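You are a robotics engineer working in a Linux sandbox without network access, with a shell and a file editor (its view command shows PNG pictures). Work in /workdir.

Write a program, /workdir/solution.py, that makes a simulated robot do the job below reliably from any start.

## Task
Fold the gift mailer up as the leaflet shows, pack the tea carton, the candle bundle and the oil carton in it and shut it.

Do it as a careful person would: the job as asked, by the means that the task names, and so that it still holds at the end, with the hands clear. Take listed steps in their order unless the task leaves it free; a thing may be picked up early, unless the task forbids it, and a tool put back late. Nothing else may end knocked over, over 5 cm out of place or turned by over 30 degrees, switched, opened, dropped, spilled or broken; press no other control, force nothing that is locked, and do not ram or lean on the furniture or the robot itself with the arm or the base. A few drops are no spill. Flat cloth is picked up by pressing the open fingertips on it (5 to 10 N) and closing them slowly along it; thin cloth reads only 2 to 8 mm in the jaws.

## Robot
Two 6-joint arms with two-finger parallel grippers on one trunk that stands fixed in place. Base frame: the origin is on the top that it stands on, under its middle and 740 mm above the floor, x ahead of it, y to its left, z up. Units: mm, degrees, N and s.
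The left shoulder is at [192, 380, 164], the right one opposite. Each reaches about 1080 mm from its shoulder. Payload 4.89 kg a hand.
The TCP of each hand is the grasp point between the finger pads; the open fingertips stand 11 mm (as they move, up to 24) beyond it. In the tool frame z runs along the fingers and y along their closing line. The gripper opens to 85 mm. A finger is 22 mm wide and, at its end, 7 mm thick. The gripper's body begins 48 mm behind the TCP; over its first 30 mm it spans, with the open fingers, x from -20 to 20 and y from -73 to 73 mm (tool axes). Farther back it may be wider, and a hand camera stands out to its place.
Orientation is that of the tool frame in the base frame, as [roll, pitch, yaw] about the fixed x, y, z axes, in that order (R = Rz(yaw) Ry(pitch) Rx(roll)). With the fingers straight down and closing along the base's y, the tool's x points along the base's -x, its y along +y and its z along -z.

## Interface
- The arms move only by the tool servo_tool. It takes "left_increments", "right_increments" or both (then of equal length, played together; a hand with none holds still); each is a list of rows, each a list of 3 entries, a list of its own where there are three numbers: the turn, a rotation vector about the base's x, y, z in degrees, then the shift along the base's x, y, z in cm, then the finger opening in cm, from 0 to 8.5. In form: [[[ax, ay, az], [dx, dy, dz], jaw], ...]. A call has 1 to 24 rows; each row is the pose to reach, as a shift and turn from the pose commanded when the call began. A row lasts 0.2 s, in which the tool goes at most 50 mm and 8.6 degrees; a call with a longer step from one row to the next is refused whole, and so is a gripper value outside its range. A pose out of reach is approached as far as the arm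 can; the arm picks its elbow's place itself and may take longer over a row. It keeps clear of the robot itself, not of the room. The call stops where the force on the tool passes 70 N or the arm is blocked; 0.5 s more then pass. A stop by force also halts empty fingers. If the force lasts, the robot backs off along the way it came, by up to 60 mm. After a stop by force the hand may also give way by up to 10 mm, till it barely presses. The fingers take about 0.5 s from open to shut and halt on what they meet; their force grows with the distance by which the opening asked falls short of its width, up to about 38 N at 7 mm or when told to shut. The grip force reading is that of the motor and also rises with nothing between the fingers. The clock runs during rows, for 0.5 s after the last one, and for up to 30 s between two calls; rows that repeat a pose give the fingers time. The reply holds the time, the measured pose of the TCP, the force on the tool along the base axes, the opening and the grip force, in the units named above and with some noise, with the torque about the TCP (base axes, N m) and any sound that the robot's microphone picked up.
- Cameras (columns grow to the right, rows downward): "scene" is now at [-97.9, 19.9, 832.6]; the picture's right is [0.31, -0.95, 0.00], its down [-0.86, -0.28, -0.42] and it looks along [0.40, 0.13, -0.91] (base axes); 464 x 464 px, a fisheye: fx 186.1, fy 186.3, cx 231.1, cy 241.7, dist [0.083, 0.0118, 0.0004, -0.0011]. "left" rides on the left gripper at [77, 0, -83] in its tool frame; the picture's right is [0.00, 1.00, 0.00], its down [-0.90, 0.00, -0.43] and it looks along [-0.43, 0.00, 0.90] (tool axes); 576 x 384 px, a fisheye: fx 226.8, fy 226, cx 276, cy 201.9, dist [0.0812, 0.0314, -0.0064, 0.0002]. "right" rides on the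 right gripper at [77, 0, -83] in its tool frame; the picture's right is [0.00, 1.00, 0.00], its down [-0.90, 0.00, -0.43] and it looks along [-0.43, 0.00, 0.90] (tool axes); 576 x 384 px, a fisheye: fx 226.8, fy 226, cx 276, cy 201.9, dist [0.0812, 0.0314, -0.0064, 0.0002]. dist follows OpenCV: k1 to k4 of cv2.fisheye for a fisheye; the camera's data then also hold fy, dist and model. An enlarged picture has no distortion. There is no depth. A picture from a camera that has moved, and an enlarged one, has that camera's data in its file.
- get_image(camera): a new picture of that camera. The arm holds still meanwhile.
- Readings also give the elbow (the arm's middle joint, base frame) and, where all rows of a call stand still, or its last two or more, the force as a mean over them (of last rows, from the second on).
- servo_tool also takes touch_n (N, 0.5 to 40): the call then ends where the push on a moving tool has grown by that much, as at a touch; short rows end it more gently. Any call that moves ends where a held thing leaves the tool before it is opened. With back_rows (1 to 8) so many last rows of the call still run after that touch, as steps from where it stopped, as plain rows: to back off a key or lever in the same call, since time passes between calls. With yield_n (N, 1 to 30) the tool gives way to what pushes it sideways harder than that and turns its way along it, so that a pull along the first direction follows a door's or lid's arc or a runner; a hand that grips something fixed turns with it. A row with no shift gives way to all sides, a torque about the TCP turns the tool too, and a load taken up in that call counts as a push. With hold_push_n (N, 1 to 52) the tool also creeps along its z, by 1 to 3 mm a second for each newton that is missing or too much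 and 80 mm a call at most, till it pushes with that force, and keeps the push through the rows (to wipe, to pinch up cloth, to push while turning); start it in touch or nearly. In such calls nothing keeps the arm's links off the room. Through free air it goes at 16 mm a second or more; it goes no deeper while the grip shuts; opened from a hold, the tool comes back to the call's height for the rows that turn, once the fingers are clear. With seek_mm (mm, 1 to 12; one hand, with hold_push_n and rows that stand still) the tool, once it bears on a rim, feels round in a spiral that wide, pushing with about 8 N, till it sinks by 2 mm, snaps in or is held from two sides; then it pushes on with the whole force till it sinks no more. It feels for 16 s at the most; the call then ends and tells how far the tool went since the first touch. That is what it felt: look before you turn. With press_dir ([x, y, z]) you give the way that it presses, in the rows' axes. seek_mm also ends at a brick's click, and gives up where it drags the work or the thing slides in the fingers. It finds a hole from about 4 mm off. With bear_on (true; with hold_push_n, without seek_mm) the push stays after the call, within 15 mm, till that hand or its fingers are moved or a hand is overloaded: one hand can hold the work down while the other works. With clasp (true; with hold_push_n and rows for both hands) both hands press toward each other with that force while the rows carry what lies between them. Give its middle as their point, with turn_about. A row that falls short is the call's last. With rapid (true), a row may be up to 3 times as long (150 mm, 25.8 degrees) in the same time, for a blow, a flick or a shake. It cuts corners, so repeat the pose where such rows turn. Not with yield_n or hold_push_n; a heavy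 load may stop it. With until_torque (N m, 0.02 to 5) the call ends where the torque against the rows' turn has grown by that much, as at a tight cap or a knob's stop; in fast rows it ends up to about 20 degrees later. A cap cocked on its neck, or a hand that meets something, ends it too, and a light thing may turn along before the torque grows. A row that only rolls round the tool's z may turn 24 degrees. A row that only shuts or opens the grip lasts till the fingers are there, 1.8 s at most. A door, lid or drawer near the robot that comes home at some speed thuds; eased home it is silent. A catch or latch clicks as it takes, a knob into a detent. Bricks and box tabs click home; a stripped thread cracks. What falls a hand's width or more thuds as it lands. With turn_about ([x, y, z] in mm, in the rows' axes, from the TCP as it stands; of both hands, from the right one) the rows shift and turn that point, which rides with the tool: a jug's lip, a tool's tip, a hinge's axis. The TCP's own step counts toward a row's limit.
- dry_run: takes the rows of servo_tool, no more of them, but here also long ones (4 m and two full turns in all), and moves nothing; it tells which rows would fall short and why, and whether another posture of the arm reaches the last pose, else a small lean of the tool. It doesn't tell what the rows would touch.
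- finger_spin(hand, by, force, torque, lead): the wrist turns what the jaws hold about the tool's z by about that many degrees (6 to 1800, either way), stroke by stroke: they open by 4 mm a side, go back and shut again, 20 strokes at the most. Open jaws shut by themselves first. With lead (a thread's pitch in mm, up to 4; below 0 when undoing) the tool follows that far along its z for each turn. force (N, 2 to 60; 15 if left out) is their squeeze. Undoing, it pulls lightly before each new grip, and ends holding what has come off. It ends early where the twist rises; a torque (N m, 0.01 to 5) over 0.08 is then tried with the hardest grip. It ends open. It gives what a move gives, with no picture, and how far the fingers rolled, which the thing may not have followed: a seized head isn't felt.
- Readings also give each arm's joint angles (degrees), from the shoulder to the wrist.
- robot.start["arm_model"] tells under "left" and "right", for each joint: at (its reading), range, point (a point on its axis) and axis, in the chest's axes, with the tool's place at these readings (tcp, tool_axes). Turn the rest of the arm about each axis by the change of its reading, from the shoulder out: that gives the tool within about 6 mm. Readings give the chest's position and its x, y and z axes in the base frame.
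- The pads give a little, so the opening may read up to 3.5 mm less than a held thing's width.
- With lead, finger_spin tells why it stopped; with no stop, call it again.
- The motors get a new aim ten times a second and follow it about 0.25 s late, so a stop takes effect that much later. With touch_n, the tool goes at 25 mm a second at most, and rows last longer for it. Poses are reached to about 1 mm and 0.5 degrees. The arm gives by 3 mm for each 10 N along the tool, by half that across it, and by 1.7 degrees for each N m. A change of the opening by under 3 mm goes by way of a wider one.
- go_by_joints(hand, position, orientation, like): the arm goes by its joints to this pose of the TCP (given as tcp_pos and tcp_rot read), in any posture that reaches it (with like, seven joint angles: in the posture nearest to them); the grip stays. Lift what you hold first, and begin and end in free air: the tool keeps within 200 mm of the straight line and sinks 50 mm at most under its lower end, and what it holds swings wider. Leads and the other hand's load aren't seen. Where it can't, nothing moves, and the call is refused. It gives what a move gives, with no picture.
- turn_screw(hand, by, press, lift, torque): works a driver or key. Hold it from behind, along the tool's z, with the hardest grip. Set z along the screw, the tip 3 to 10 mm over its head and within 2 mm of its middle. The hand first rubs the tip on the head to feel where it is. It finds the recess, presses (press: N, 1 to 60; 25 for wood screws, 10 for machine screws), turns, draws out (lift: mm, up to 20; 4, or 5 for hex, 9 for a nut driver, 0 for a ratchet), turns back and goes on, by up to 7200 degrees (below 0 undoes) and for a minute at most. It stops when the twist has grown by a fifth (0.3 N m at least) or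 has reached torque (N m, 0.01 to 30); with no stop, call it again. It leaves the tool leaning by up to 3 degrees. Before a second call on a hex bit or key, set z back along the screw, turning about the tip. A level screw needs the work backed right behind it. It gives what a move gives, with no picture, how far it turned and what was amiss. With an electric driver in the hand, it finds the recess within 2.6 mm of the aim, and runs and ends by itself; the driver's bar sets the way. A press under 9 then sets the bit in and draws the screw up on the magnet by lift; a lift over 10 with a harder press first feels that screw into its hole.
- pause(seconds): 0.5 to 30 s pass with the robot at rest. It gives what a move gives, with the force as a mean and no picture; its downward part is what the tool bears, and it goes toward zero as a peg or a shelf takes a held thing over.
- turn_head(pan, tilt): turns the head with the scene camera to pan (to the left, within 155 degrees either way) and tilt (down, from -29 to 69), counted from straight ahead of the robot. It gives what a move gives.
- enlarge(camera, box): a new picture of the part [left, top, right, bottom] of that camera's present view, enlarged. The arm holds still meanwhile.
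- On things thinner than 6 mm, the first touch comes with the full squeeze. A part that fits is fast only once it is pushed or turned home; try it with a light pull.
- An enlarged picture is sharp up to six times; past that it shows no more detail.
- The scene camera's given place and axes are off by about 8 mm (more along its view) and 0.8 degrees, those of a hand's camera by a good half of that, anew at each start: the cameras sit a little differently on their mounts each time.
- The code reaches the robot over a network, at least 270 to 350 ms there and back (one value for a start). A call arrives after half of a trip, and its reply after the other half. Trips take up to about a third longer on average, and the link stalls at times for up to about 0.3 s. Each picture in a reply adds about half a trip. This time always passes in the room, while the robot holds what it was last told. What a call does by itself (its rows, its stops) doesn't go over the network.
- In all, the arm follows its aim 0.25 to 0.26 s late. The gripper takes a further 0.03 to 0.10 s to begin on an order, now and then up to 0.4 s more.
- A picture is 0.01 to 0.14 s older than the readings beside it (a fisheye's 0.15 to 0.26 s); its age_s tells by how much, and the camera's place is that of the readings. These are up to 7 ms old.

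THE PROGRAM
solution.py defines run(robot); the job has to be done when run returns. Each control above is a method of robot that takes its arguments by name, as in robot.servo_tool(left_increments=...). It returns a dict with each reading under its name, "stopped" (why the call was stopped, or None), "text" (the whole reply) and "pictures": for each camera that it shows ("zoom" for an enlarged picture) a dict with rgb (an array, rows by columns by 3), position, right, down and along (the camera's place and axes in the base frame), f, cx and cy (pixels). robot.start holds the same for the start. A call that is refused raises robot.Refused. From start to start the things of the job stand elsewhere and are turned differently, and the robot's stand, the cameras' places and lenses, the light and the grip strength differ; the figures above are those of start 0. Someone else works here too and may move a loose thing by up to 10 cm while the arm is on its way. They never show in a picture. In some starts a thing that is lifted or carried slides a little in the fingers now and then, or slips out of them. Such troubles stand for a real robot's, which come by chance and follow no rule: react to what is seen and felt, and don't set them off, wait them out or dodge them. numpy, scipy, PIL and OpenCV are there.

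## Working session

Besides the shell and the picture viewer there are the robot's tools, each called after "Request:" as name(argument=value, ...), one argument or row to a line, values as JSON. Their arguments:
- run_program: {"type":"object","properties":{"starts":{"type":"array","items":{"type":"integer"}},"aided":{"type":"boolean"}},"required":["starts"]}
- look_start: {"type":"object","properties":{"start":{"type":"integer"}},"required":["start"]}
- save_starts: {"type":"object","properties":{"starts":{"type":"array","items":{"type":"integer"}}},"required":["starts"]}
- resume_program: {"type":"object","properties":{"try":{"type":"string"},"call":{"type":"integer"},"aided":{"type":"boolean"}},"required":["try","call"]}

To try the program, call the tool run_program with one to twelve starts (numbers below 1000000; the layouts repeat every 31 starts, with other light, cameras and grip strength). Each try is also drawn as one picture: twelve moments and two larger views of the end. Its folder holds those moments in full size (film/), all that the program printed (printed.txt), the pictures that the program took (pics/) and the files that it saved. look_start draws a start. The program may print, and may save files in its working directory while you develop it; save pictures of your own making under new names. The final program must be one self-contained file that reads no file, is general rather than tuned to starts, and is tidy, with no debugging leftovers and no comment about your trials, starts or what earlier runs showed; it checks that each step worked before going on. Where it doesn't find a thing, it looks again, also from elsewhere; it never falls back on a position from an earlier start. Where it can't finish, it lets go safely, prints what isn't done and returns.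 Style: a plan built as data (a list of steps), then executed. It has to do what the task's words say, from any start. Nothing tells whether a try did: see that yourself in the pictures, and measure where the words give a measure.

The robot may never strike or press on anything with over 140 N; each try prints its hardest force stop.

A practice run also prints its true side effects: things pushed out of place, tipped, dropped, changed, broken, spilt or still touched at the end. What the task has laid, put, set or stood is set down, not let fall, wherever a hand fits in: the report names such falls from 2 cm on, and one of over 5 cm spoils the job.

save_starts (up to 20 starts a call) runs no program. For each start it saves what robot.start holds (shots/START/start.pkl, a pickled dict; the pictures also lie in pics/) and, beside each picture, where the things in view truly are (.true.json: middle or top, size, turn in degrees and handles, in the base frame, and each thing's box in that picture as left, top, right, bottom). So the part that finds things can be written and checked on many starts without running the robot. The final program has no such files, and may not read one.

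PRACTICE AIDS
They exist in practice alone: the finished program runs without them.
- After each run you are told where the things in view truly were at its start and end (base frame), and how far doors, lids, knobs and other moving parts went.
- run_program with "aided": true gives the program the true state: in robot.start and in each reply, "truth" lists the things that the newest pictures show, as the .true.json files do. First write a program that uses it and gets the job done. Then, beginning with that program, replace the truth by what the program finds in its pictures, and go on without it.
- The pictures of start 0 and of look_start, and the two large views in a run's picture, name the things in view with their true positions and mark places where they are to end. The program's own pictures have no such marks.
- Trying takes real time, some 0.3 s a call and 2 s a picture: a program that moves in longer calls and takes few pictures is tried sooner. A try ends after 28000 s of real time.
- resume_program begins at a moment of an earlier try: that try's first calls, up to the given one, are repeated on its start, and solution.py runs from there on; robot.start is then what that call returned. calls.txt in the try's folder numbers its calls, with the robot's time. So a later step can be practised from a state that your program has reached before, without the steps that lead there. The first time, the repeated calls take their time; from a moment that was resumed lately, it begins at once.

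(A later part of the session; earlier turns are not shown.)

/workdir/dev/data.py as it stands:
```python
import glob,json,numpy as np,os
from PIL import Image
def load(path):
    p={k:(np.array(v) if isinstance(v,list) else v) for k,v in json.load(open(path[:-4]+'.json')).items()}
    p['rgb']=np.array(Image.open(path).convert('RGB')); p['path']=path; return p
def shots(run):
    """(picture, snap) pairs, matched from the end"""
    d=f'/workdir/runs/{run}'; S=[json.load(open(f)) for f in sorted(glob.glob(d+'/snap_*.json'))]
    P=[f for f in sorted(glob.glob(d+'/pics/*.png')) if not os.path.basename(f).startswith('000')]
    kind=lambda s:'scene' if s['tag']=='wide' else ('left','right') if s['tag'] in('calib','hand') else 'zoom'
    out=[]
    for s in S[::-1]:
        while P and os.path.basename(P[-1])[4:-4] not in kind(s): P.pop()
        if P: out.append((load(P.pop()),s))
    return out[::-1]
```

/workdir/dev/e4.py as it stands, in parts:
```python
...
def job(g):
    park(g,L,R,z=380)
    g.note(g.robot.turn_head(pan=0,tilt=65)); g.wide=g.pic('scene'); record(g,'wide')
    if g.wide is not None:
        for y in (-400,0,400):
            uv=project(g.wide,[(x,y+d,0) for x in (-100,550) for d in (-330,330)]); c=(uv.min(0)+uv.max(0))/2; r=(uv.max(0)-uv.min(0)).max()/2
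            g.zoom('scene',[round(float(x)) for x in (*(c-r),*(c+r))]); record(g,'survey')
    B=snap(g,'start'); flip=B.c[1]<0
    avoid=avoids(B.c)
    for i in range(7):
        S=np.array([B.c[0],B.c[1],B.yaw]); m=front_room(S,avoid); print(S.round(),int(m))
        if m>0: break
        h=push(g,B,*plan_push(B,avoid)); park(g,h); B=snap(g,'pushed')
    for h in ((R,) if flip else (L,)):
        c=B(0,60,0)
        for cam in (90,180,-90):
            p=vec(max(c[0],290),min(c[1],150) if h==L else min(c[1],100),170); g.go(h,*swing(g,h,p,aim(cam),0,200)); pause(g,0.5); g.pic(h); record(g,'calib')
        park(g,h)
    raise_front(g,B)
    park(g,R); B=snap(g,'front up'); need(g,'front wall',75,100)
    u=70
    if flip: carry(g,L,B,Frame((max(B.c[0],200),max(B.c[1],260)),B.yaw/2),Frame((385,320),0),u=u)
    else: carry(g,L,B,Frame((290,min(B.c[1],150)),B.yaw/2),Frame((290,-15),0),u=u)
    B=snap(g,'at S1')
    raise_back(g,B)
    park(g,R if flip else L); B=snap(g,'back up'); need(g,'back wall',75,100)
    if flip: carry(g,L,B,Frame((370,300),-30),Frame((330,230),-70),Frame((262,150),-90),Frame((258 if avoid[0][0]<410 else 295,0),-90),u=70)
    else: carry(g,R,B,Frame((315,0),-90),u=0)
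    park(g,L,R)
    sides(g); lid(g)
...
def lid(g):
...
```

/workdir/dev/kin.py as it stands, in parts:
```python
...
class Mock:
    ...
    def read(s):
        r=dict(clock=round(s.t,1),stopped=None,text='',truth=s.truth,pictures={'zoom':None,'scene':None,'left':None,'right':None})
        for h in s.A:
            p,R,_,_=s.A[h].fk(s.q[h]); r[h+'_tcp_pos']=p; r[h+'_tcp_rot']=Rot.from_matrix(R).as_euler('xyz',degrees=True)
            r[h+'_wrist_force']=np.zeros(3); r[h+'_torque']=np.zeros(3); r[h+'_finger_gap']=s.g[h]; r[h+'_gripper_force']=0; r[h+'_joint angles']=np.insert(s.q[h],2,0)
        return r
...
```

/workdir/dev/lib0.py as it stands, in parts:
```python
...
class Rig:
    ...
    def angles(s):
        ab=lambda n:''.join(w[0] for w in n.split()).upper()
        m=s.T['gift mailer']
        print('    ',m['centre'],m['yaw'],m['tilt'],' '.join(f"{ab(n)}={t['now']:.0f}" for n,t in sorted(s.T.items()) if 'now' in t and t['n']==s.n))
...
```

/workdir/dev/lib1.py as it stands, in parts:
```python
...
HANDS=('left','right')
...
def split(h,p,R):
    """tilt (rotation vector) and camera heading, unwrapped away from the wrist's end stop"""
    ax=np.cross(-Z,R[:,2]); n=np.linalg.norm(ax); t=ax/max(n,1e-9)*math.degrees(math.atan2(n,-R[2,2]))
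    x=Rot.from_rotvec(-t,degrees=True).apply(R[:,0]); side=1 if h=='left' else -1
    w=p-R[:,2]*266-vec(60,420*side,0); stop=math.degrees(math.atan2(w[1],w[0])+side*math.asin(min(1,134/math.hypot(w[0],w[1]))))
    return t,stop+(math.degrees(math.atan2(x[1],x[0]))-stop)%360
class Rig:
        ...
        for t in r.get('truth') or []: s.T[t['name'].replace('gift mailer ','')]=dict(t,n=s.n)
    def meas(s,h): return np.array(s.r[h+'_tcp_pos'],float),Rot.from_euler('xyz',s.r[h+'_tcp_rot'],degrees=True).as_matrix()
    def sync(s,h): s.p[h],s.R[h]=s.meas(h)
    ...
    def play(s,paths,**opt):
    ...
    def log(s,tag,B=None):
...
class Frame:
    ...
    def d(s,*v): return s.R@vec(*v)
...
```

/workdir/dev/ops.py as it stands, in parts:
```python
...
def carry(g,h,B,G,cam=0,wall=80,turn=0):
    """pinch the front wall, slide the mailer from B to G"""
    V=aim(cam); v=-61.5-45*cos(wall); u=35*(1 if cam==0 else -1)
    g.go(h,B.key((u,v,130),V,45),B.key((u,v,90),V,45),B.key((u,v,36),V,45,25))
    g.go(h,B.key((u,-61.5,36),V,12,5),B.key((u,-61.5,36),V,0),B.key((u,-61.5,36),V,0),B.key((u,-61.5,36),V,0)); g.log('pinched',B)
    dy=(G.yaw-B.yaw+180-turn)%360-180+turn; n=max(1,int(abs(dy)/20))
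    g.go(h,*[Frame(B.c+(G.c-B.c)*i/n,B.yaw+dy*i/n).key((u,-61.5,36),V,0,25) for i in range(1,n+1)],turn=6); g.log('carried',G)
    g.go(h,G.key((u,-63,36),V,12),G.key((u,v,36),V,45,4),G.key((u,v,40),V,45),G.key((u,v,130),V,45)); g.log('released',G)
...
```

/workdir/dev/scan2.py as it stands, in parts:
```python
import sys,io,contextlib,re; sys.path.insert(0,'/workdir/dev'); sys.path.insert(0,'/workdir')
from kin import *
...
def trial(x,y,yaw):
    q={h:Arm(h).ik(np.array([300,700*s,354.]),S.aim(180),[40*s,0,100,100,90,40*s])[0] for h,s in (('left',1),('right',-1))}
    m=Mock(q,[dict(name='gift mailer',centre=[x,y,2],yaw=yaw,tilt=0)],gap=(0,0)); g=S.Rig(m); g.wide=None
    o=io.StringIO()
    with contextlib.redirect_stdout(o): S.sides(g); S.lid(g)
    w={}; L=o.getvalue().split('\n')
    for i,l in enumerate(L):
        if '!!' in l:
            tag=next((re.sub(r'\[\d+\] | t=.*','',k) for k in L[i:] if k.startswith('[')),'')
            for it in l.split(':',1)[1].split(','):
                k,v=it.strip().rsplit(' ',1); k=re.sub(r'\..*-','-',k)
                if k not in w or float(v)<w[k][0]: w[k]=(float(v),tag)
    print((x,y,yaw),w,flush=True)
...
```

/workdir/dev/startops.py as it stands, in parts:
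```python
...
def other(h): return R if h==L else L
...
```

View /tmp/s.png

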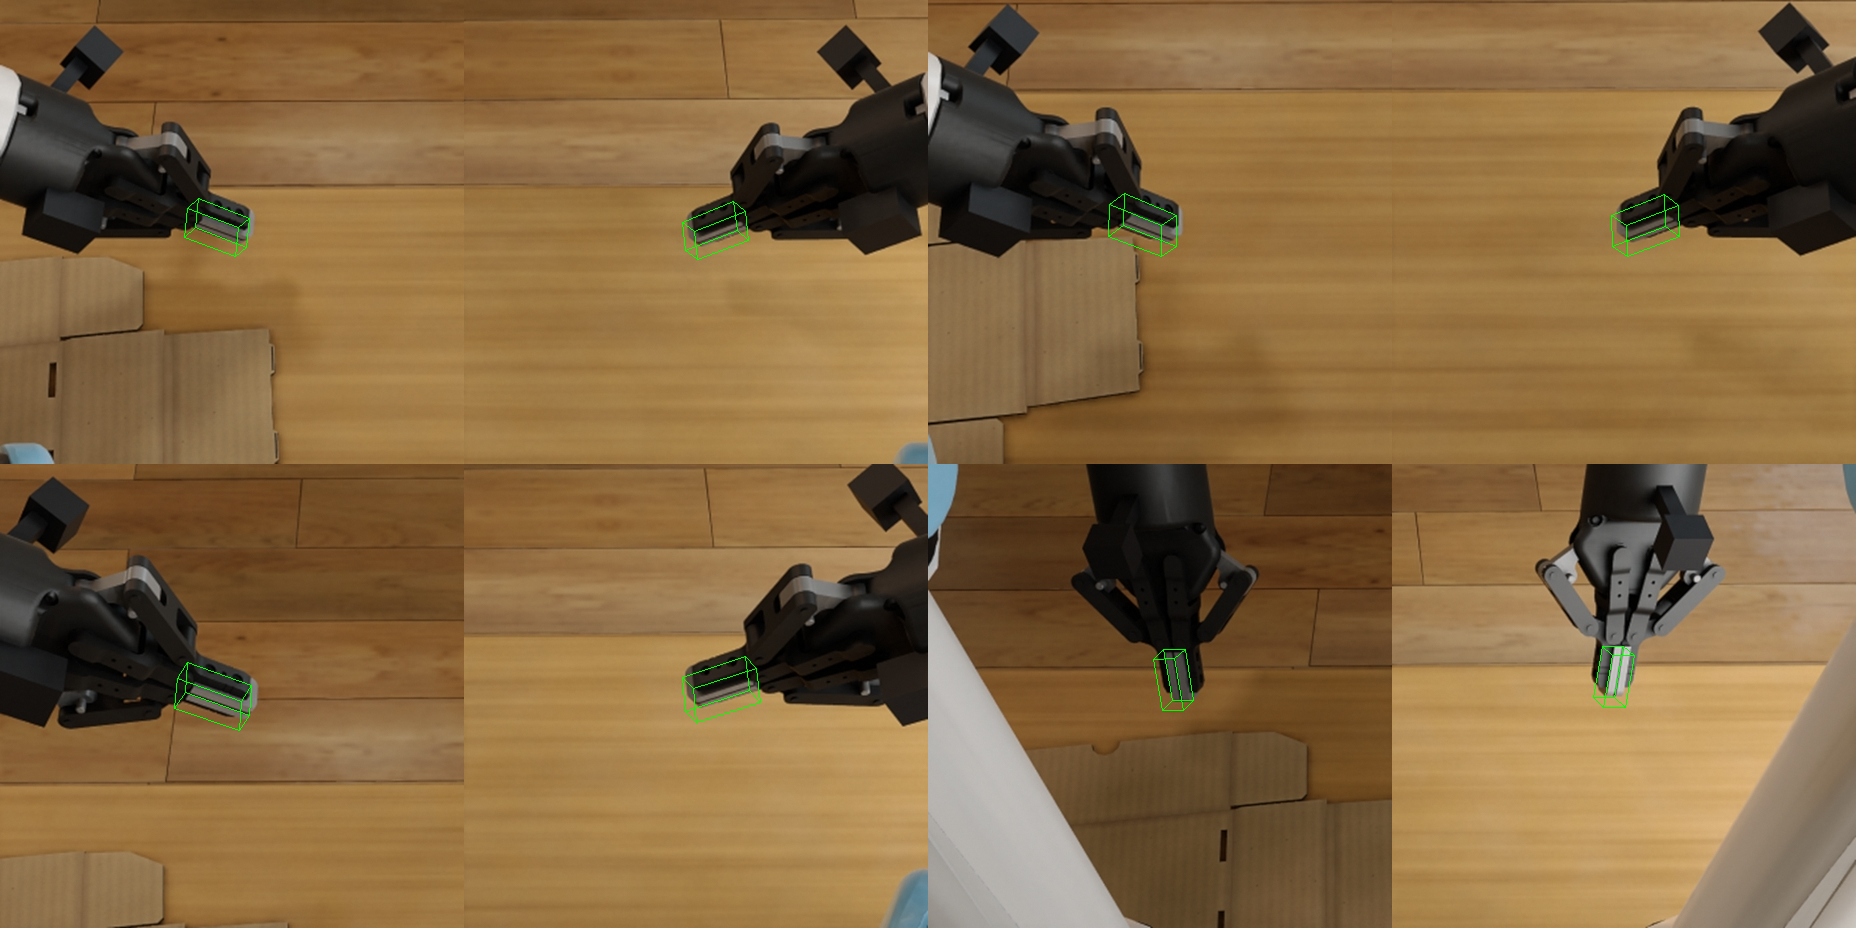

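View /tmp/s2.png

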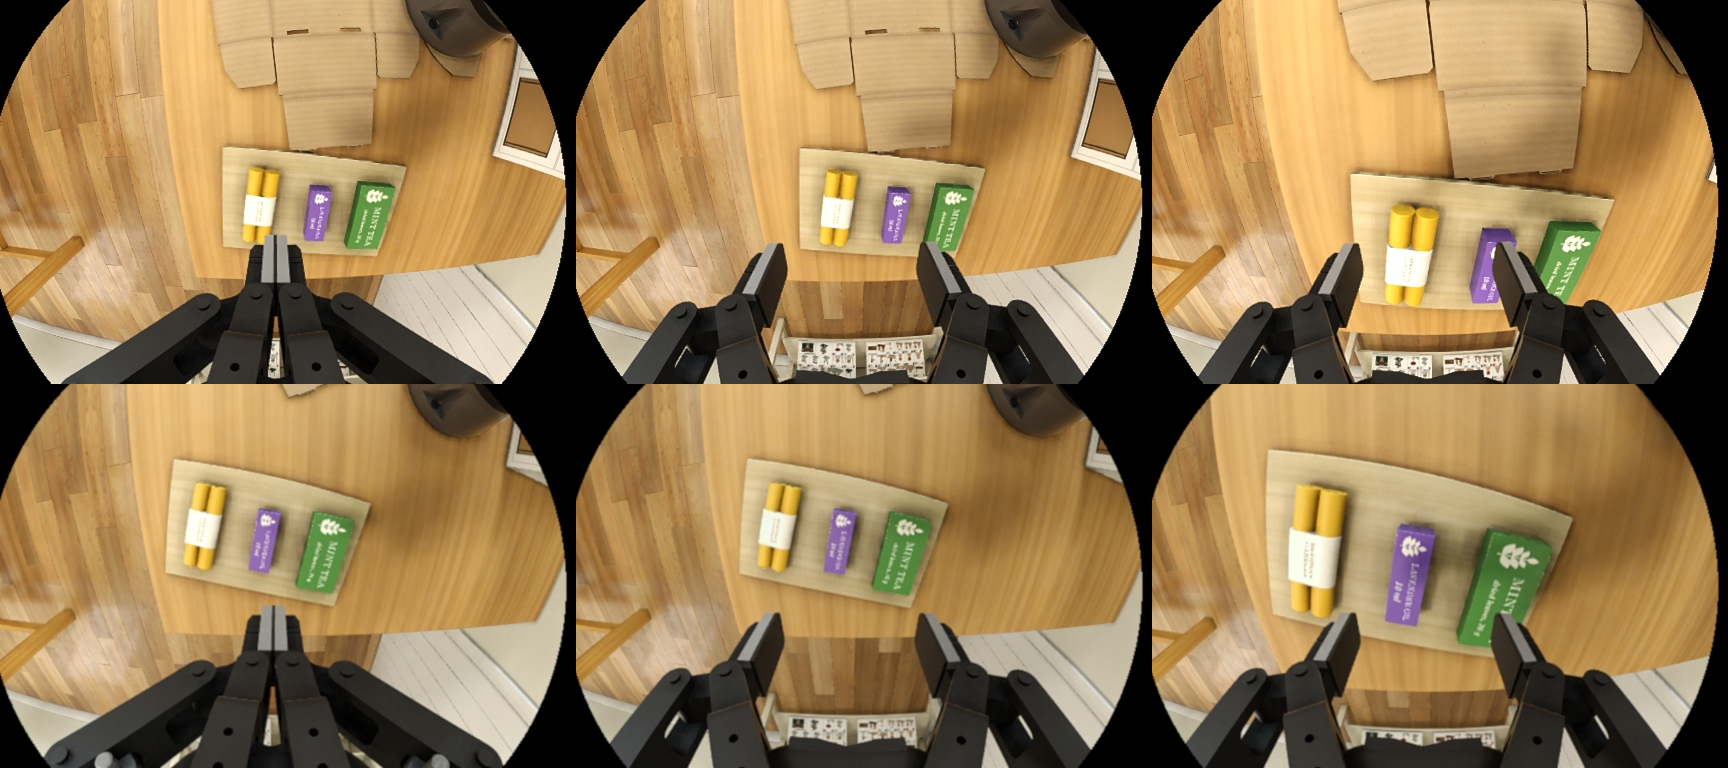

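```bash
mkdir -p /workdir/src; cd /workdir; cat > src/a_base.py <<'E'
"""Fold the gift mailer as its leaflet shows, pack the three goods and shut the lid.

Units are mm, degrees, N and s. A heading is an angle about the vertical. The mailer's own axes start
in the middle of its floor: u runs along the front wall, v toward the lid, z up.
"""
import math
import re
from collections import namedtuple
from functools import partial

import cv2
import numpy as np
from scipy.optimize import least_squares
from scipy.spatial.transform import Rotation

LEFT, RIGHT = HANDS = ('left', 'right')
SIDE = {LEFT: 1, RIGHT: -1}
OTHER = {LEFT: RIGHT, RIGHT: LEFT}
X, Y, Z = np.eye(3)


class Trouble(Exception):
    """A step went wrong in a way that a fresh try may mend."""


# ---------------------------------------------------------------- geometry

def vec(*values):
    return np.array(values, float)


def norm(v, axis=None):
    return np.linalg.norm(v, axis=axis)


def cos(angle):
    return math.cos(math.radians(angle))


def sin(angle):
    return math.sin(math.radians(angle))


def wrap(angle):
    return (angle + 180) % 360 - 180


def toward(angle):
    """The level unit vector with this heading."""
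    return vec(cos(angle), sin(angle), 0)


def heading(d):
    return math.degrees(math.atan2(d[1], d[0]))


def turn(vector):
    """The rotation matrix of a rotation vector."""
    return Rotation.from_rotvec(vector, degrees=True).as_matrix()


class Frame:
    """A place and heading on the table."""

    def __init__(self, x, y, yaw):
        self.c, self.yaw, self.R = vec(x, y, 0), yaw, turn(Z * yaw)
        self.row = vec(x, y, yaw)

    def __call__(self, *p):
        return self.c + np.asarray(p if len(p) == 3 else p[0], float) @ self.R.T

    def local(self, p):
        return (p - self.c) @ self.R

    def key(self, p, R, gap=0, step=45):
        """A key pose of the fingertips, given in this frame."""
        return self(p), self.R @ R, gap, step

    def between(self, other, share):
        return Frame(*(self.row + share * vec(*(other.c - self.c)[:2], wrap(other.yaw - self.yaw))))

    def near(self, other, mm, degrees):
        return norm(other.c - self.c) <= mm and abs(wrap(other.yaw - self.yaw)) <= degrees


# ---------------------------------------------------------------- the mailer's shape

Panel = namedtuple('Panel', 'parent heading hinge outline')
CARD = 3.0
SIDES = {'left': -1, 'right': 1}


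def mirrored(half):
    return half + [(-u, v) for u, v in half[::-1]]


def blank_panels():
    """Each panel of the flat blank: its hinge lies that far out along that heading."""
    panels = {
        'floor': Panel(None, 0, 0, mirrored([(98, -61.5), (98, 61.5)])),
        'front': Panel('floor', -90, 61.5, mirrored([(95, -128), (95, -61.5)])),
        'back': Panel('floor', 90, 61.5, mirrored([(95, 61.5), (95, 129.5)])),
        'lid': Panel('back', 90, 129.5, mirrored([(87.5, 129.5), (87.5, 249)])),
        'tuck': Panel('lid', 90, 249, mirrored([(82.5, 249), (82.5, 293), (77, 306), (64, 311)])),
    }
    ear = [(94, 64.5), (152, 64.5), (152, 112), (128, 125), (94, 127)]
    wing = [(87, 132), (97, 133), (116, 145), (137, 170), (146, 186), (147, 215), (87, 243)]

    def strip(a, b, half):
        return [(a, -half), (b, -half), (b, half), (a, half)]

    for side, s in SIDES.items():
        for name, parent, hinge, outline in (
                ('front ear', 'front', 94, [(u, -v) for u, v in ear[::-1]]),
                ('back ear', 'back', 94, ear),
                ('wing', 'lid', 87, wing),
                ('outer', 'floor', 98.5, strip(98.5, 166.5, 63)),
                ('top', side + ' outer', 166.5, strip(166.5, 173.5, 60)),
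                ('inner', side + ' top', 173.5, strip(173.5, 238.3, 56))):
            panels[f'{side} {name}'] = Panel(parent, 90 - 90 * s, hinge, [(u * s, v) for u, v in outline[::s]])
    return panels


PANELS = blank_panels()
NAMES = list(PANELS)
SLOTS = [vec(91.8 * s, v * t, 0) for s in (-1, 1) for t in (-1, 1) for v in (26, 33, 40)]


def panel_places(frame, angles):
    """For each panel the rotation and shift that take it from the flat blank to where it is."""
    places = {'floor': (frame.R, frame.c + Z * CARD / 2)}
    for name in NAMES[1:]:
        panel = PANELS[name]
        R, t = places[panel.parent]
        fold, hinge = turn(toward(panel.heading - 90) * angles[name]), toward(panel.heading) * panel.hinge
        places[name] = (R @ fold, t + R @ (hinge - fold @ hinge))
    return places


def carried_by(name):
    """This panel and all that hang on it."""
    return [name] + [n for child in NAMES if PANELS[child].parent == name for n in carried_by(child)]


def edge_marks():
    """Points along every edge, crease and slot of the blank: panel number, place, direction."""
    marks = [(0, p, Y) for p in SLOTS]
    for number, panel in enumerate(PANELS.values()):
        corners = np.array([(u, v, 0.) for u, v in panel.outline])
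        for a, b in zip(corners, np.roll(corners, -1, 0)):
            count = round(norm(b - a) / 14)
            marks += [(number, a + (b - a) * (i + 0.5) / count, (b - a) / norm(b - a)) for i in range(count)]
    return [np.array(column) for column in zip(*marks)]


MARK_PANEL, MARK_PLACE, MARK_WAY = edge_marks()
MARK_HANGS = np.array([np.isin(MARK_PANEL, [NAMES.index(n) for n in carried_by(name)]) for name in NAMES])

E
cat > src/b_see.py <<'E'

# ---------------------------------------------------------------- pictures

def blur(image, sigma):
    return cv2.GaussianBlur(image, (0, 0), sigma)


def sample(image, pixels):
    """The image's values at these pixels, and 0 outside it."""
    grid = pixels.reshape(-1, pixels.shape[-2], 2).astype(np.float32)
    values = cv2.remap(image, grid[..., 0], grid[..., 1], cv2.INTER_LINEAR)
    return values.reshape(pixels.shape[:-1] + image.shape[2:])


class View:
    """A picture with its camera; fix is the shift and turn that correct the camera's given place."""

    def __init__(self, picture, fix=np.zeros(6)):
        self.picture, self.rgb = picture, np.asarray(picture['rgb'], np.float32)
        self.correct(fix)

    def correct(self, fix):
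        axes = np.array([self.picture[name] for name in ('right', 'down', 'along')], float).T
        self.eye, self.axes = np.array(self.picture['position']) + axes @ fix[:3], axes @ turn(fix[3:])
        return self

    def pixels(self, points):
        camera = self.picture
        x, y, z = np.moveaxis((points - self.eye) @ self.axes, -1, 0)
        if camera.get('model') == 'fisheye':
            radius = np.hypot(x, y) + 1e-9
            angle = np.arctan2(radius, z)
            scale = angle * np.polyval([*camera['dist'][::-1], 1], angle ** 2) / radius
        else:
            scale = 1 / np.maximum(z, 1e-3)
        return np.stack([camera['cx'] + camera['f'] * x * scale,
                         camera['cy'] + camera.get('fy', camera['f']) * y * scale], -1)

    def sort_colours(self):
        """Card is less saturated than wood; what is not brown at all is robot or goods, and tells nothing."""
        logs = np.log(blur(self.rgb, 0.6) + 8)
        self.light, self.tint = logs[..., 1], logs[..., 2] - logs[..., 0]
        wood = np.percentile(self.tint[self.rgb[..., 0] > 40], 25)
        foreign = (self.tint > wood + 0.66) | (logs[..., 1] > logs[..., 0])
        foreign = cv2.morphologyEx(foreign.astype(np.uint8), cv2.MORPH_OPEN, np.ones((4, 4)))
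        self.open = 1 - cv2.dilate(foreign, np.ones((5, 5))).astype(np.float32)
        return self


def fingertips_seen(view, tip, R):
    """Where the shut fingertips at tip show in the picture, as a point beside the expected one, or None."""
    ray = (tip - view.eye) / norm(tip - view.eye)
    ahead = R[:, 2] - ray * (ray @ R[:, 2])
    ahead /= norm(ahead)
    across = np.cross(ray, ahead)
    steps = np.arange(-50, 50.1, 0.25)
    grid = tip + steps[:, None, None] * ahead + steps[:, None] * across
    brown = sample(view.rgb[..., 0] - view.rgb[..., 2], view.pixels(grid))
    grey = (brown < 0.45 * np.percentile(brown, 70)).astype(np.uint8)
    count, labels, stats, _ = cv2.connectedComponentsWithStats(cv2.morphologyEx(grey, cv2.MORPH_OPEN, np.ones((9, 9))))
    if count < 2:
        return None
    hand = labels == 1 + stats[1:, cv2.CC_STAT_AREA].argmax()
    end = steps[hand.sum(1) > 20][-1:]
    if not len(end) or abs(end[0]) > 38:
        return None
    rows = hand[(steps > end - 18) & (steps < end - 8)]
    low, high = steps[rows.argmax(1)], steps[::-1][rows[:, ::-1].argmax(1)]
    if not 15 < np.mean(high - low) < 36:
        return None
    corner = norm(vec(9, 6) * (ahead @ R[:, :2]), None)
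    return tip + ahead * (end[0] - corner) + across * np.mean(low + high) / 2


def camera_fix(sightings):
    """The correction of a camera that best explains where it saw known points: (view, point, pixel)."""
    def misfit(fix):
        errors = [(view.correct(fix).pixels(point) - pixel) * norm(point - view.eye) / view.picture['f']
                  for view, point, pixel in sightings]
        return np.concatenate(errors + [fix / (6, 6, 9, 0.6, 0.6, 0.6) * 0.5])

    result = least_squares(misfit, least_squares(misfit, np.zeros(6), loss='soft_l1').x, loss='cauchy', f_scale=1.5)
    return result.x, norm(result.fun[:-6].reshape(-1, 2), 1)


class Shape:
    """The mailer in one pose, as one view should show it."""

    def __init__(self, view, frame, angles):
        self.frame, self.angles = frame, angles
        self.places = panel_places(frame, angles)
        R, t = (np.array(column)[MARK_PANEL] for column in zip(*self.places.values()))
        points = np.einsum('nij,nj->ni', R, MARK_PLACE) + t
        self.points = points + R[..., 2] * np.sign(np.sum((view.eye - points) * R[..., 2], 1))[:, None] * CARD / 2
        self.ways = np.einsum('nij,nj->ni', R, MARK_WAY)
        self.pixels = view.pixels(self.points)
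        along = view.pixels(self.points + self.ways) - self.pixels
        self.scale = norm(along, 1) + 1e-9
        self.along = along / self.scale[:, None]
        self.across = self.along[:, ::-1] * (1, -1)
        beside = np.cross(self.points - view.eye, self.ways)
        beside /= norm(beside, 1)[:, None] + 1e-9
        self.beside = beside * np.sign(np.sum((view.pixels(self.points + beside) - self.pixels) * self.across, 1))[:, None]
        here, before, after = np.split(self.depths(view.eye, np.vstack(
            [self.points, self.points - 4 * self.beside, self.points + 4 * self.beside])), 3)
        self.shown = (here > 0.994) & (self.scale > 0.3 * self.scale.max())
        self.rim = np.isfinite(after) * 1. - np.isfinite(before)

    def depths(self, eye, points):
        """How far along the way from the eye to each point the first panel is met, as a share of that way."""
        nearest = np.full(len(points), np.inf)
        for name, (R, t) in self.places.items():
            start, rays = (eye - t) @ R, (points - eye) @ R
            share = -start[2] / np.where(abs(rays[:, 2]) < 1e-6, 1e-6, rays[:, 2])
            corners = np.array(PANELS[name].outline)
            sides = np.roll(corners, -1, 0) - corners
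            to = start[:2] + rays[:, None, :2] * share[:, None, None] - corners
            inside = (sides[:, 0] * to[..., 1] - sides[:, 1] * to[..., 0] > -norm(sides, 1)).all(1)
            nearest = np.where(inside, np.minimum(nearest, share), nearest)
        return nearest

    def evidence(self, view, offsets):
        """For each mark and each offset across it (in pixels) how much the picture shows that edge, from 0 to 1."""
        spread = np.linspace(-5, 5, 5)[:, None] * self.scale[:, None, None, None] * self.along[:, None, None]
        grid = self.pixels[:, None, None] + offsets[:, None, None] * self.across[:, None, None] + spread
        grid = grid.reshape(len(grid), -1, 2)

        def profile(image, shift=0.):
            return sample(image, grid + shift * self.across[:, None]).reshape(len(grid), -1, 5).mean(-1)

        def strength(value, half):
            return value ** 2 / (value ** 2 + half ** 2)

        before, after = profile(view.light, -2), profile(view.light, 2)
        line = np.maximum(0, (before + after) / 2 - profile(view.light))
        edge = strength(np.hypot(0.5 * (after - before), 1.5 * line), 0.06)
        rim = strength(np.maximum(0, (profile(view.tint, 1.2) - profile(view.tint, -1.2)) * self.rim[:, None]), 0.13)
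        known = (profile(view.open) > 0.99) * self.shown[:, None]
        return np.where(self.rim[:, None] != 0, 0.75 * rim + 0.25 * edge, edge), known

    def merit(self, view):
        """For each mark how much it speaks for this pose (above 0) or against it."""
        seen, known = self.evidence(view, vec(-1, 0, 1))
        return (seen.max(1) - 0.33) * known.all(1) * np.where(self.rim != 0, 1, 0.6)

    def motions(self):
        """How each mark moves with x, y, yaw and each hinge angle."""
        columns = [np.tile(axis, (len(self.points), 1)) for axis in (X, Y)]
        columns.append(np.cross(Z, self.points - self.frame.c) * math.radians(1))
        for name, hangs in zip(NAMES[1:], MARK_HANGS[1:]):
            (R, t), panel = self.places[name], PANELS[name]
            arms = self.points - t - R @ toward(panel.heading) * panel.hinge
            columns.append(np.cross(R @ toward(panel.heading - 90), arms) * hangs[:, None] * math.radians(1))
        return np.stack(columns, -1)


def fit_shape(view, frame, angles, play):
    """Draw the mailer's edges onto those in the picture; play is how far each hinge may be off."""
    start = np.r_[frame.row, [angles[name] for name in NAMES[1:]]]
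    stiffness = 1 / np.r_[15, 15, 8, [play[name] for name in NAMES[1:]]] ** 2
    state = start.copy()
    for blur_px in (5, 4, 3, 2, 1.4, 1, 1, 0):
        shape = Shape(view, Frame(*state[:3]), dict(zip(NAMES[1:], state[3:])))
        if not blur_px:
            return shape
        offsets = np.linspace(-3.2, 3.2, 25) * blur_px
        seen, known = shape.evidence(view, offsets)
        per_mm = np.sum((view.pixels(shape.points + shape.beside) - shape.pixels) * shape.across, 1)
        slopes = np.einsum('ni,nij->nj', shape.beside, shape.motions()) * per_mm[:, None]
        change = np.zeros(len(state))
        for _ in range(4):
            odds = seen ** 3 * known * np.exp(-0.5 * ((offsets - (slopes @ change)[:, None]) / blur_px) ** 2)
            total = odds.sum(1) + 1e-9
            weights = total / (total + 1 / blur_px) * np.where(shape.rim != 0, 1, 0.4) / (1 + blur_px ** 2)
            normal = slopes.T @ (slopes * weights[:, None]) + np.diag(stiffness)
            change = np.linalg.solve(normal, slopes.T @ (weights * (odds @ offsets) / total) + stiffness * (start - state))
        state += change


def search_shape(view, frame, angles, xs, ys, yaws, count=4):
    """The few places among these where the mailer's outline fits best."""
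    step = xs[1] - xs[0]
    shape = Shape(view, frame, angles)
    slope = np.dstack([cv2.Sobel(view.tint, cv2.CV_32F, *order) / 8 for order in ((1, 0), (0, 1))])
    slope *= (view.open / (norm(slope, 2) + 0.05))[..., None]
    slope = blur(slope, max(0.7, 0.6 * step * np.median(shape.scale)))
    shifts = np.stack(np.meshgrid(xs, ys, [0.], indexing='ij'), -1).reshape(-1, 1, 3)
    found = []
    for yaw in yaws:
        shape = Shape(view, Frame(*frame.c[:2], yaw), angles)
        use = np.flatnonzero(shape.shown * shape.rim)
        use = use[::1 + len(use) // 100]
        pixels = view.pixels(shape.points[use] - frame.c + shifts)
        inward = view.pixels((shape.points + shape.beside * shape.rim[:, None])[use] - frame.c + shifts) - pixels
        scores = (np.sum(sample(slope, pixels) * inward, -1) / (norm(inward, -1) + 1e-9)).mean(1)
        found += [(scores[i], Frame(*shifts[i, 0, :2], yaw)) for i in np.argsort(-scores)[:count]]
    best = []
    for _, place in sorted(found, key=lambda item: -item[0]):
        if len(best) < count and not any(place.near(other, 25, 12) for other in best):
            best.append(place)
    return best

E
cat > dev/vt.py <<'E'
import sys; sys.path.insert(0,'/workdir/dev')
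from data import *
exec(open('/workdir/src/a_base.py').read()+open('/workdir/src/b_see.py').read())
TN={'front wall':'front','back wall':'back','tuck flap':'tuck','lid':'lid'}
for s in SIDES:
    for a,b in (('front ear',)*2,('back ear',)*2,('lid wing','wing'),('outer wall','outer'),('wall top','top'),('inner wall','inner')): TN[f'{s} {a}']=f'{s} {b}'
def truth(s,prev=None):
    A=dict(prev or {n:0. for n in NAMES[1:]}); F=None; cs=[]
    for t in s['truth']:
        n=t['name'].replace('gift mailer ','')
        if n=='gift mailer': F=Frame(*t['centre'][:2],t['yaw'])
        if n in TN: A[TN[n]]=t['now']; cs.append((TN[n],t))
    if F is not None and cs:
        ys=[]
        for n,t in cs:
            if PANELS[n].parent=='floor' or n in('lid','tuck') or 'top' in n or 'inner' in n: ys.append(wrap(heading(t['axis'])-(PANELS[n].heading-90)-F.yaw))
        def res(x):
            pl=panel_places(Frame(*x),A); r=[x[:2]-F.c[:2],[(x[2]-F.yaw)]]
            for n,t in cs:
                R_,tt=pl[n]; P=PANELS[n]; d=R_.T@(np.array(t['pivot'])-tt); r.append([d@toward(P.heading)-P.hinge])
                if n in('front','back','lid','tuck'): r.append([d[0]])
                elif 'ear' not in n and 'wing' not in n: r.append([d[1]])
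            return np.concatenate(r)
        F=Frame(*least_squares(res,F.row,loss='soft_l1').x)
    return F,A
def draw(view,shape,k=2):
    a=cv2.resize(view.picture['rgb'],None,fx=k,fy=k,interpolation=cv2.INTER_CUBIC); m=shape.merit(view)
    a[cv2.resize(view.open,None,fx=k,fy=k)<0.5]//=2
    for p,al,sh,rim,mm,sc in zip(shape.pixels,shape.along,shape.shown,shape.rim,m,shape.scale):
        if sh:
            q=[tuple(np.round((((p+al*s*sc*3)+0.5)*k-0.5)*16).astype(int)) for s in(-1,1)]
            cv2.line(a,*q,(255,0,0) if mm<0 else (0,255,0) if rim else (0,200,255),1,cv2.LINE_AA,4)
    return a
def tippose(s,h):
    T=np.array(s['read'][h+'_tcp_pos']); Rr=Rotation.from_euler('xyz',s['read'][h+'_tcp_rot'],degrees=True).as_matrix(); return T+Rr[:,2]*23.9,Rr
def calib(D,verbose=True):
    S=[]
    for p,s in D:
        if s['tag'].startswith('finger'):
            v=View(p); tip,Rr=tippose(s,s['tag'].split()[1]); q=fingertips_seen(v,tip,Rr)
            if q is None: print('miss'); continue
            S.append((v,tip,v.pixels(q)))
    fix,res=camera_fix(S)
    if verbose: print('fix',fix.round(2),'res',res.round(1))
    return fix
PLAY={n:6. for n in NAMES[1:]}
E
cat > /tmp/t1.py <<'E'
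import sys,time; sys.path.insert(0,'/workdir/dev')
from vt import *
ims=[]
for r in ('066_start5','066_start9','066_start13'):
    D=shots(r); fix=calib(D)
    p,s=D[0]; F,A=truth(s); v=View(p,fix).sort_colours(); t=time.time()
    c=search_shape(v,Frame(200,100,0),A,np.arange(-20,460,10.),np.arange(-400,520,10.),np.arange(0,360,4)); print([x.row for x in c],F.row,time.time()-t)
    p,s=D[1]; v=View(p,fix).sort_colours(); t=time.time()
    sh=fit_shape(v,c[0],A,{n:0.1 for n in PLAY}); print((sh.frame.row-F.row).round(2),sh.merit(v).sum(),time.time()-t); ims.append(draw(v,sh))
Image.fromarray(np.hstack(ims[:2])).save('/tmp/s.png')
E
python3 /tmp/t1.py
```

```text
fix [-1.49  0.55 -7.5  -0.48 -0.1   0.15] res [0.1 0.4 0.3 0.2 0.3 0.4 0.4 0.3]
[array([250., 390.,  96.]), array([260., 360.,  88.]), array([220., 460., 196.]), array([200., 410., 220.])] [247.35716682 394.42389182  96.08647313] 2.7227866649627686
[-0.21 -0.64 -0.13] 76.76930985030262 0.06056571006774902
fix [ 2.34 -0.21  5.75 -0.07  0.49  0.17] res [0.2 0.6 0.2 0.2 0.1 0.4 0.5 0.5]
[array([330., 240., 116.]), array([350., 220., 108.]), array([280., 240., 240.]), array([320., 280., 124.])] [332. 233. 114.] 2.7499680519104004
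[-0.7   0.05  0.19] 120.99352061731608 0.0629887580871582
fix [ 4.24  0.18  2.06 -0.75 -0.32 -0.  ] res [0.2 0.4 0.7 0.4 0.2 0.8 0.5 0.5]
[array([270., 360., 108.]), array([290., 340., 100.]), array([250., 380., 116.]), array([230., 360., 232.])] [272.44531011 354.0726277  107.92083419] 2.7821619510650635
[-0.07 -0.66 -0.23] 85.02071024591991 0.06227874755859375
```

```bash
cd /workdir; ls; ls src dev; wc -l src/* dev/*.py; cat src/a_base.py
```

```text
__pycache__
dev
lay.py
mk.sh
mm.sh
mock.py
p.sh
pics
runs
sheet.py
shots
snap_003.json
snap_004.json
snap_019.json
snap_022.json
snap_025.json
snap_026.json
snap_029.json
snap_032.json
snap_033.json
snap_035.json
snap_036.json
snap_039.json
snap_042.json
snap_045.json
snap_048.json
snap_051.json
snap_054.json
solution.py
src
start0
dev:
cam.py
data.py
e1.py
e2.py
e3.py
e4.py
e5.py
e6.py
e7.py
e8.py
geo.py
kin.py
lib0.py
lib1.py
lidops.py
ops.py
ops0.py
pack.py
scan1.py
scan2.py
startops.py
tops.py
tops2.py
vt.py

src:
a_base.py
b_see.py
  158 src/a_base.py
  202 src/b_see.py
   26 dev/cam.py
   15 dev/data.py
   14 dev/e1.py
   13 dev/e2.py
   17 dev/e3.py
   72 dev/e4.py
   19 dev/e5.py
   24 dev/e6.py
   17 dev/e7.py
   11 dev/e8.py
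   30 dev/geo.py
   96 dev/kin.py
   89 dev/lib0.py
  117 dev/lib1.py
   50 dev/lidops.py
  130 dev/ops.py
   18 dev/ops0.py
   19 dev/pack.py
   28 dev/scan1.py
   18 dev/scan2.py
  170 dev/startops.py
   12 dev/tops.py
   10 dev/tops2.py
   46 dev/vt.py
 1421 total
"""Fold the gift mailer as its leaflet shows, pack the three goods and shut the lid.

Units are mm, degrees, N and s. A heading is an angle about the vertical. The mailer's own axes start
in the middle of its floor: u runs along the front wall, v toward the lid, z up.
"""
import math
import re
from collections import namedtuple
from functools import partial

import cv2
import numpy as np
from scipy.optimize import least_squares
from scipy.spatial.transform import Rotation

LEFT, RIGHT = HANDS = ('left', 'right')
SIDE = {LEFT: 1, RIGHT: -1}
OTHER = {LEFT: RIGHT, RIGHT: LEFT}
X, Y, Z = np.eye(3)


class Trouble(Exception):
    """A step went wrong in a way that a fresh try may mend."""


# ---------------------------------------------------------------- geometry

def vec(*values):
    return np.array(values, float)


def norm(v, axis=None):
    return np.linalg.norm(v, axis=axis)


def cos(angle):
    return math.cos(math.radians(angle))


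def sin(angle):
    return math.sin(math.radians(angle))


def wrap(angle):
    return (angle + 180) % 360 - 180


def toward(angle):
    """The level unit vector with this heading."""
    return vec(cos(angle), sin(angle), 0)


def heading(d):
    return math.degrees(math.atan2(d[1], d[0]))


def turn(vector):
    """The rotation matrix of a rotation vector."""
    return Rotation.from_rotvec(vector, degrees=True).as_matrix()


class Frame:
    """A place and heading on the table."""

    def __init__(self, x, y, yaw):
        self.c, self.yaw, self.R = vec(x, y, 0), yaw, turn(Z * yaw)
        self.row = vec(x, y, yaw)

    def __call__(self, *p):
        return self.c + np.asarray(p if len(p) == 3 else p[0], float) @ self.R.T

    def local(self, p):
        return (p - self.c) @ self.R

    def key(self, p, R, gap=0, step=45):
        """A key pose of the fingertips, given in this frame."""
        return self(p), self.R @ R, gap, step

    def between(self, other, share):
        return Frame(*(self.row + share * vec(*(other.c - self.c)[:2], wrap(other.yaw - self.yaw))))

    def near(self, other, mm, degrees):
        return norm(other.c - self.c) <= mm and abs(wrap(other.yaw - self.yaw)) <= degrees


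# ---------------------------------------------------------------- the mailer's shape

Panel = namedtuple('Panel', 'parent heading hinge outline')
CARD = 3.0
SIDES = {'left': -1, 'right': 1}


def mirrored(half):
    return half + [(-u, v) for u, v in half[::-1]]


def blank_panels():
    """Each panel of the flat blank: its hinge lies that far out along that heading."""
    panels = {
        'floor': Panel(None, 0, 0, mirrored([(98, -61.5), (98, 61.5)])),
        'front': Panel('floor', -90, 61.5, mirrored([(95, -128), (95, -61.5)])),
        'back': Panel('floor', 90, 61.5, mirrored([(95, 61.5), (95, 129.5)])),
        'lid': Panel('back', 90, 129.5, mirrored([(87.5, 129.5), (87.5, 249)])),
        'tuck': Panel('lid', 90, 249, mirrored([(82.5, 249), (82.5, 293), (77, 306), (64, 311)])),
    }
    ear = [(94, 64.5), (152, 64.5), (152, 112), (128, 125), (94, 127)]
    wing = [(87, 132), (97, 133), (116, 145), (137, 170), (146, 186), (147, 215), (87, 243)]

    def strip(a, b, half):
        return [(a, -half), (b, -half), (b, half), (a, half)]

    for side, s in SIDES.items():
        for name, parent, hinge, outline in (
                ('front ear', 'front', 94, [(u, -v) for u, v in ear[::-1]]),
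                ('back ear', 'back', 94, ear),
                ('wing', 'lid', 87, wing),
                ('outer', 'floor', 98.5, strip(98.5, 166.5, 63)),
                ('top', side + ' outer', 166.5, strip(166.5, 173.5, 60)),
                ('inner', side + ' top', 173.5, strip(173.5, 238.3, 56))):
            panels[f'{side} {name}'] = Panel(parent, 90 - 90 * s, hinge, [(u * s, v) for u, v in outline[::s]])
    return panels


PANELS = blank_panels()
NAMES = list(PANELS)
SLOTS = [vec(91.8 * s, v * t, 0) for s in (-1, 1) for t in (-1, 1) for v in (26, 33, 40)]


def panel_places(frame, angles):
    """For each panel the rotation and shift that take it from the flat blank to where it is."""
    places = {'floor': (frame.R, frame.c + Z * CARD / 2)}
    for name in NAMES[1:]:
        panel = PANELS[name]
        R, t = places[panel.parent]
        fold, hinge = turn(toward(panel.heading - 90) * angles[name]), toward(panel.heading) * panel.hinge
        places[name] = (R @ fold, t + R @ (hinge - fold @ hinge))
    return places


def carried_by(name):
    """This panel and all that hang on it."""
    return [name] + [n for child in NAMES if PANELS[child].parent == name for n in carried_by(child)]


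def edge_marks():
    """Points along every edge, crease and slot of the blank: panel number, place, direction."""
    marks = [(0, p, Y) for p in SLOTS]
    for number, panel in enumerate(PANELS.values()):
        corners = np.array([(u, v, 0.) for u, v in panel.outline])
        for a, b in zip(corners, np.roll(corners, -1, 0)):
            count = round(norm(b - a) / 14)
            marks += [(number, a + (b - a) * (i + 0.5) / count, (b - a) / norm(b - a)) for i in range(count)]
    return [np.array(column) for column in zip(*marks)]


MARK_PANEL, MARK_PLACE, MARK_WAY = edge_marks()
MARK_HANGS = np.array([np.isin(MARK_PANEL, [NAMES.index(n) for n in carried_by(name)]) for name in NAMES])
```

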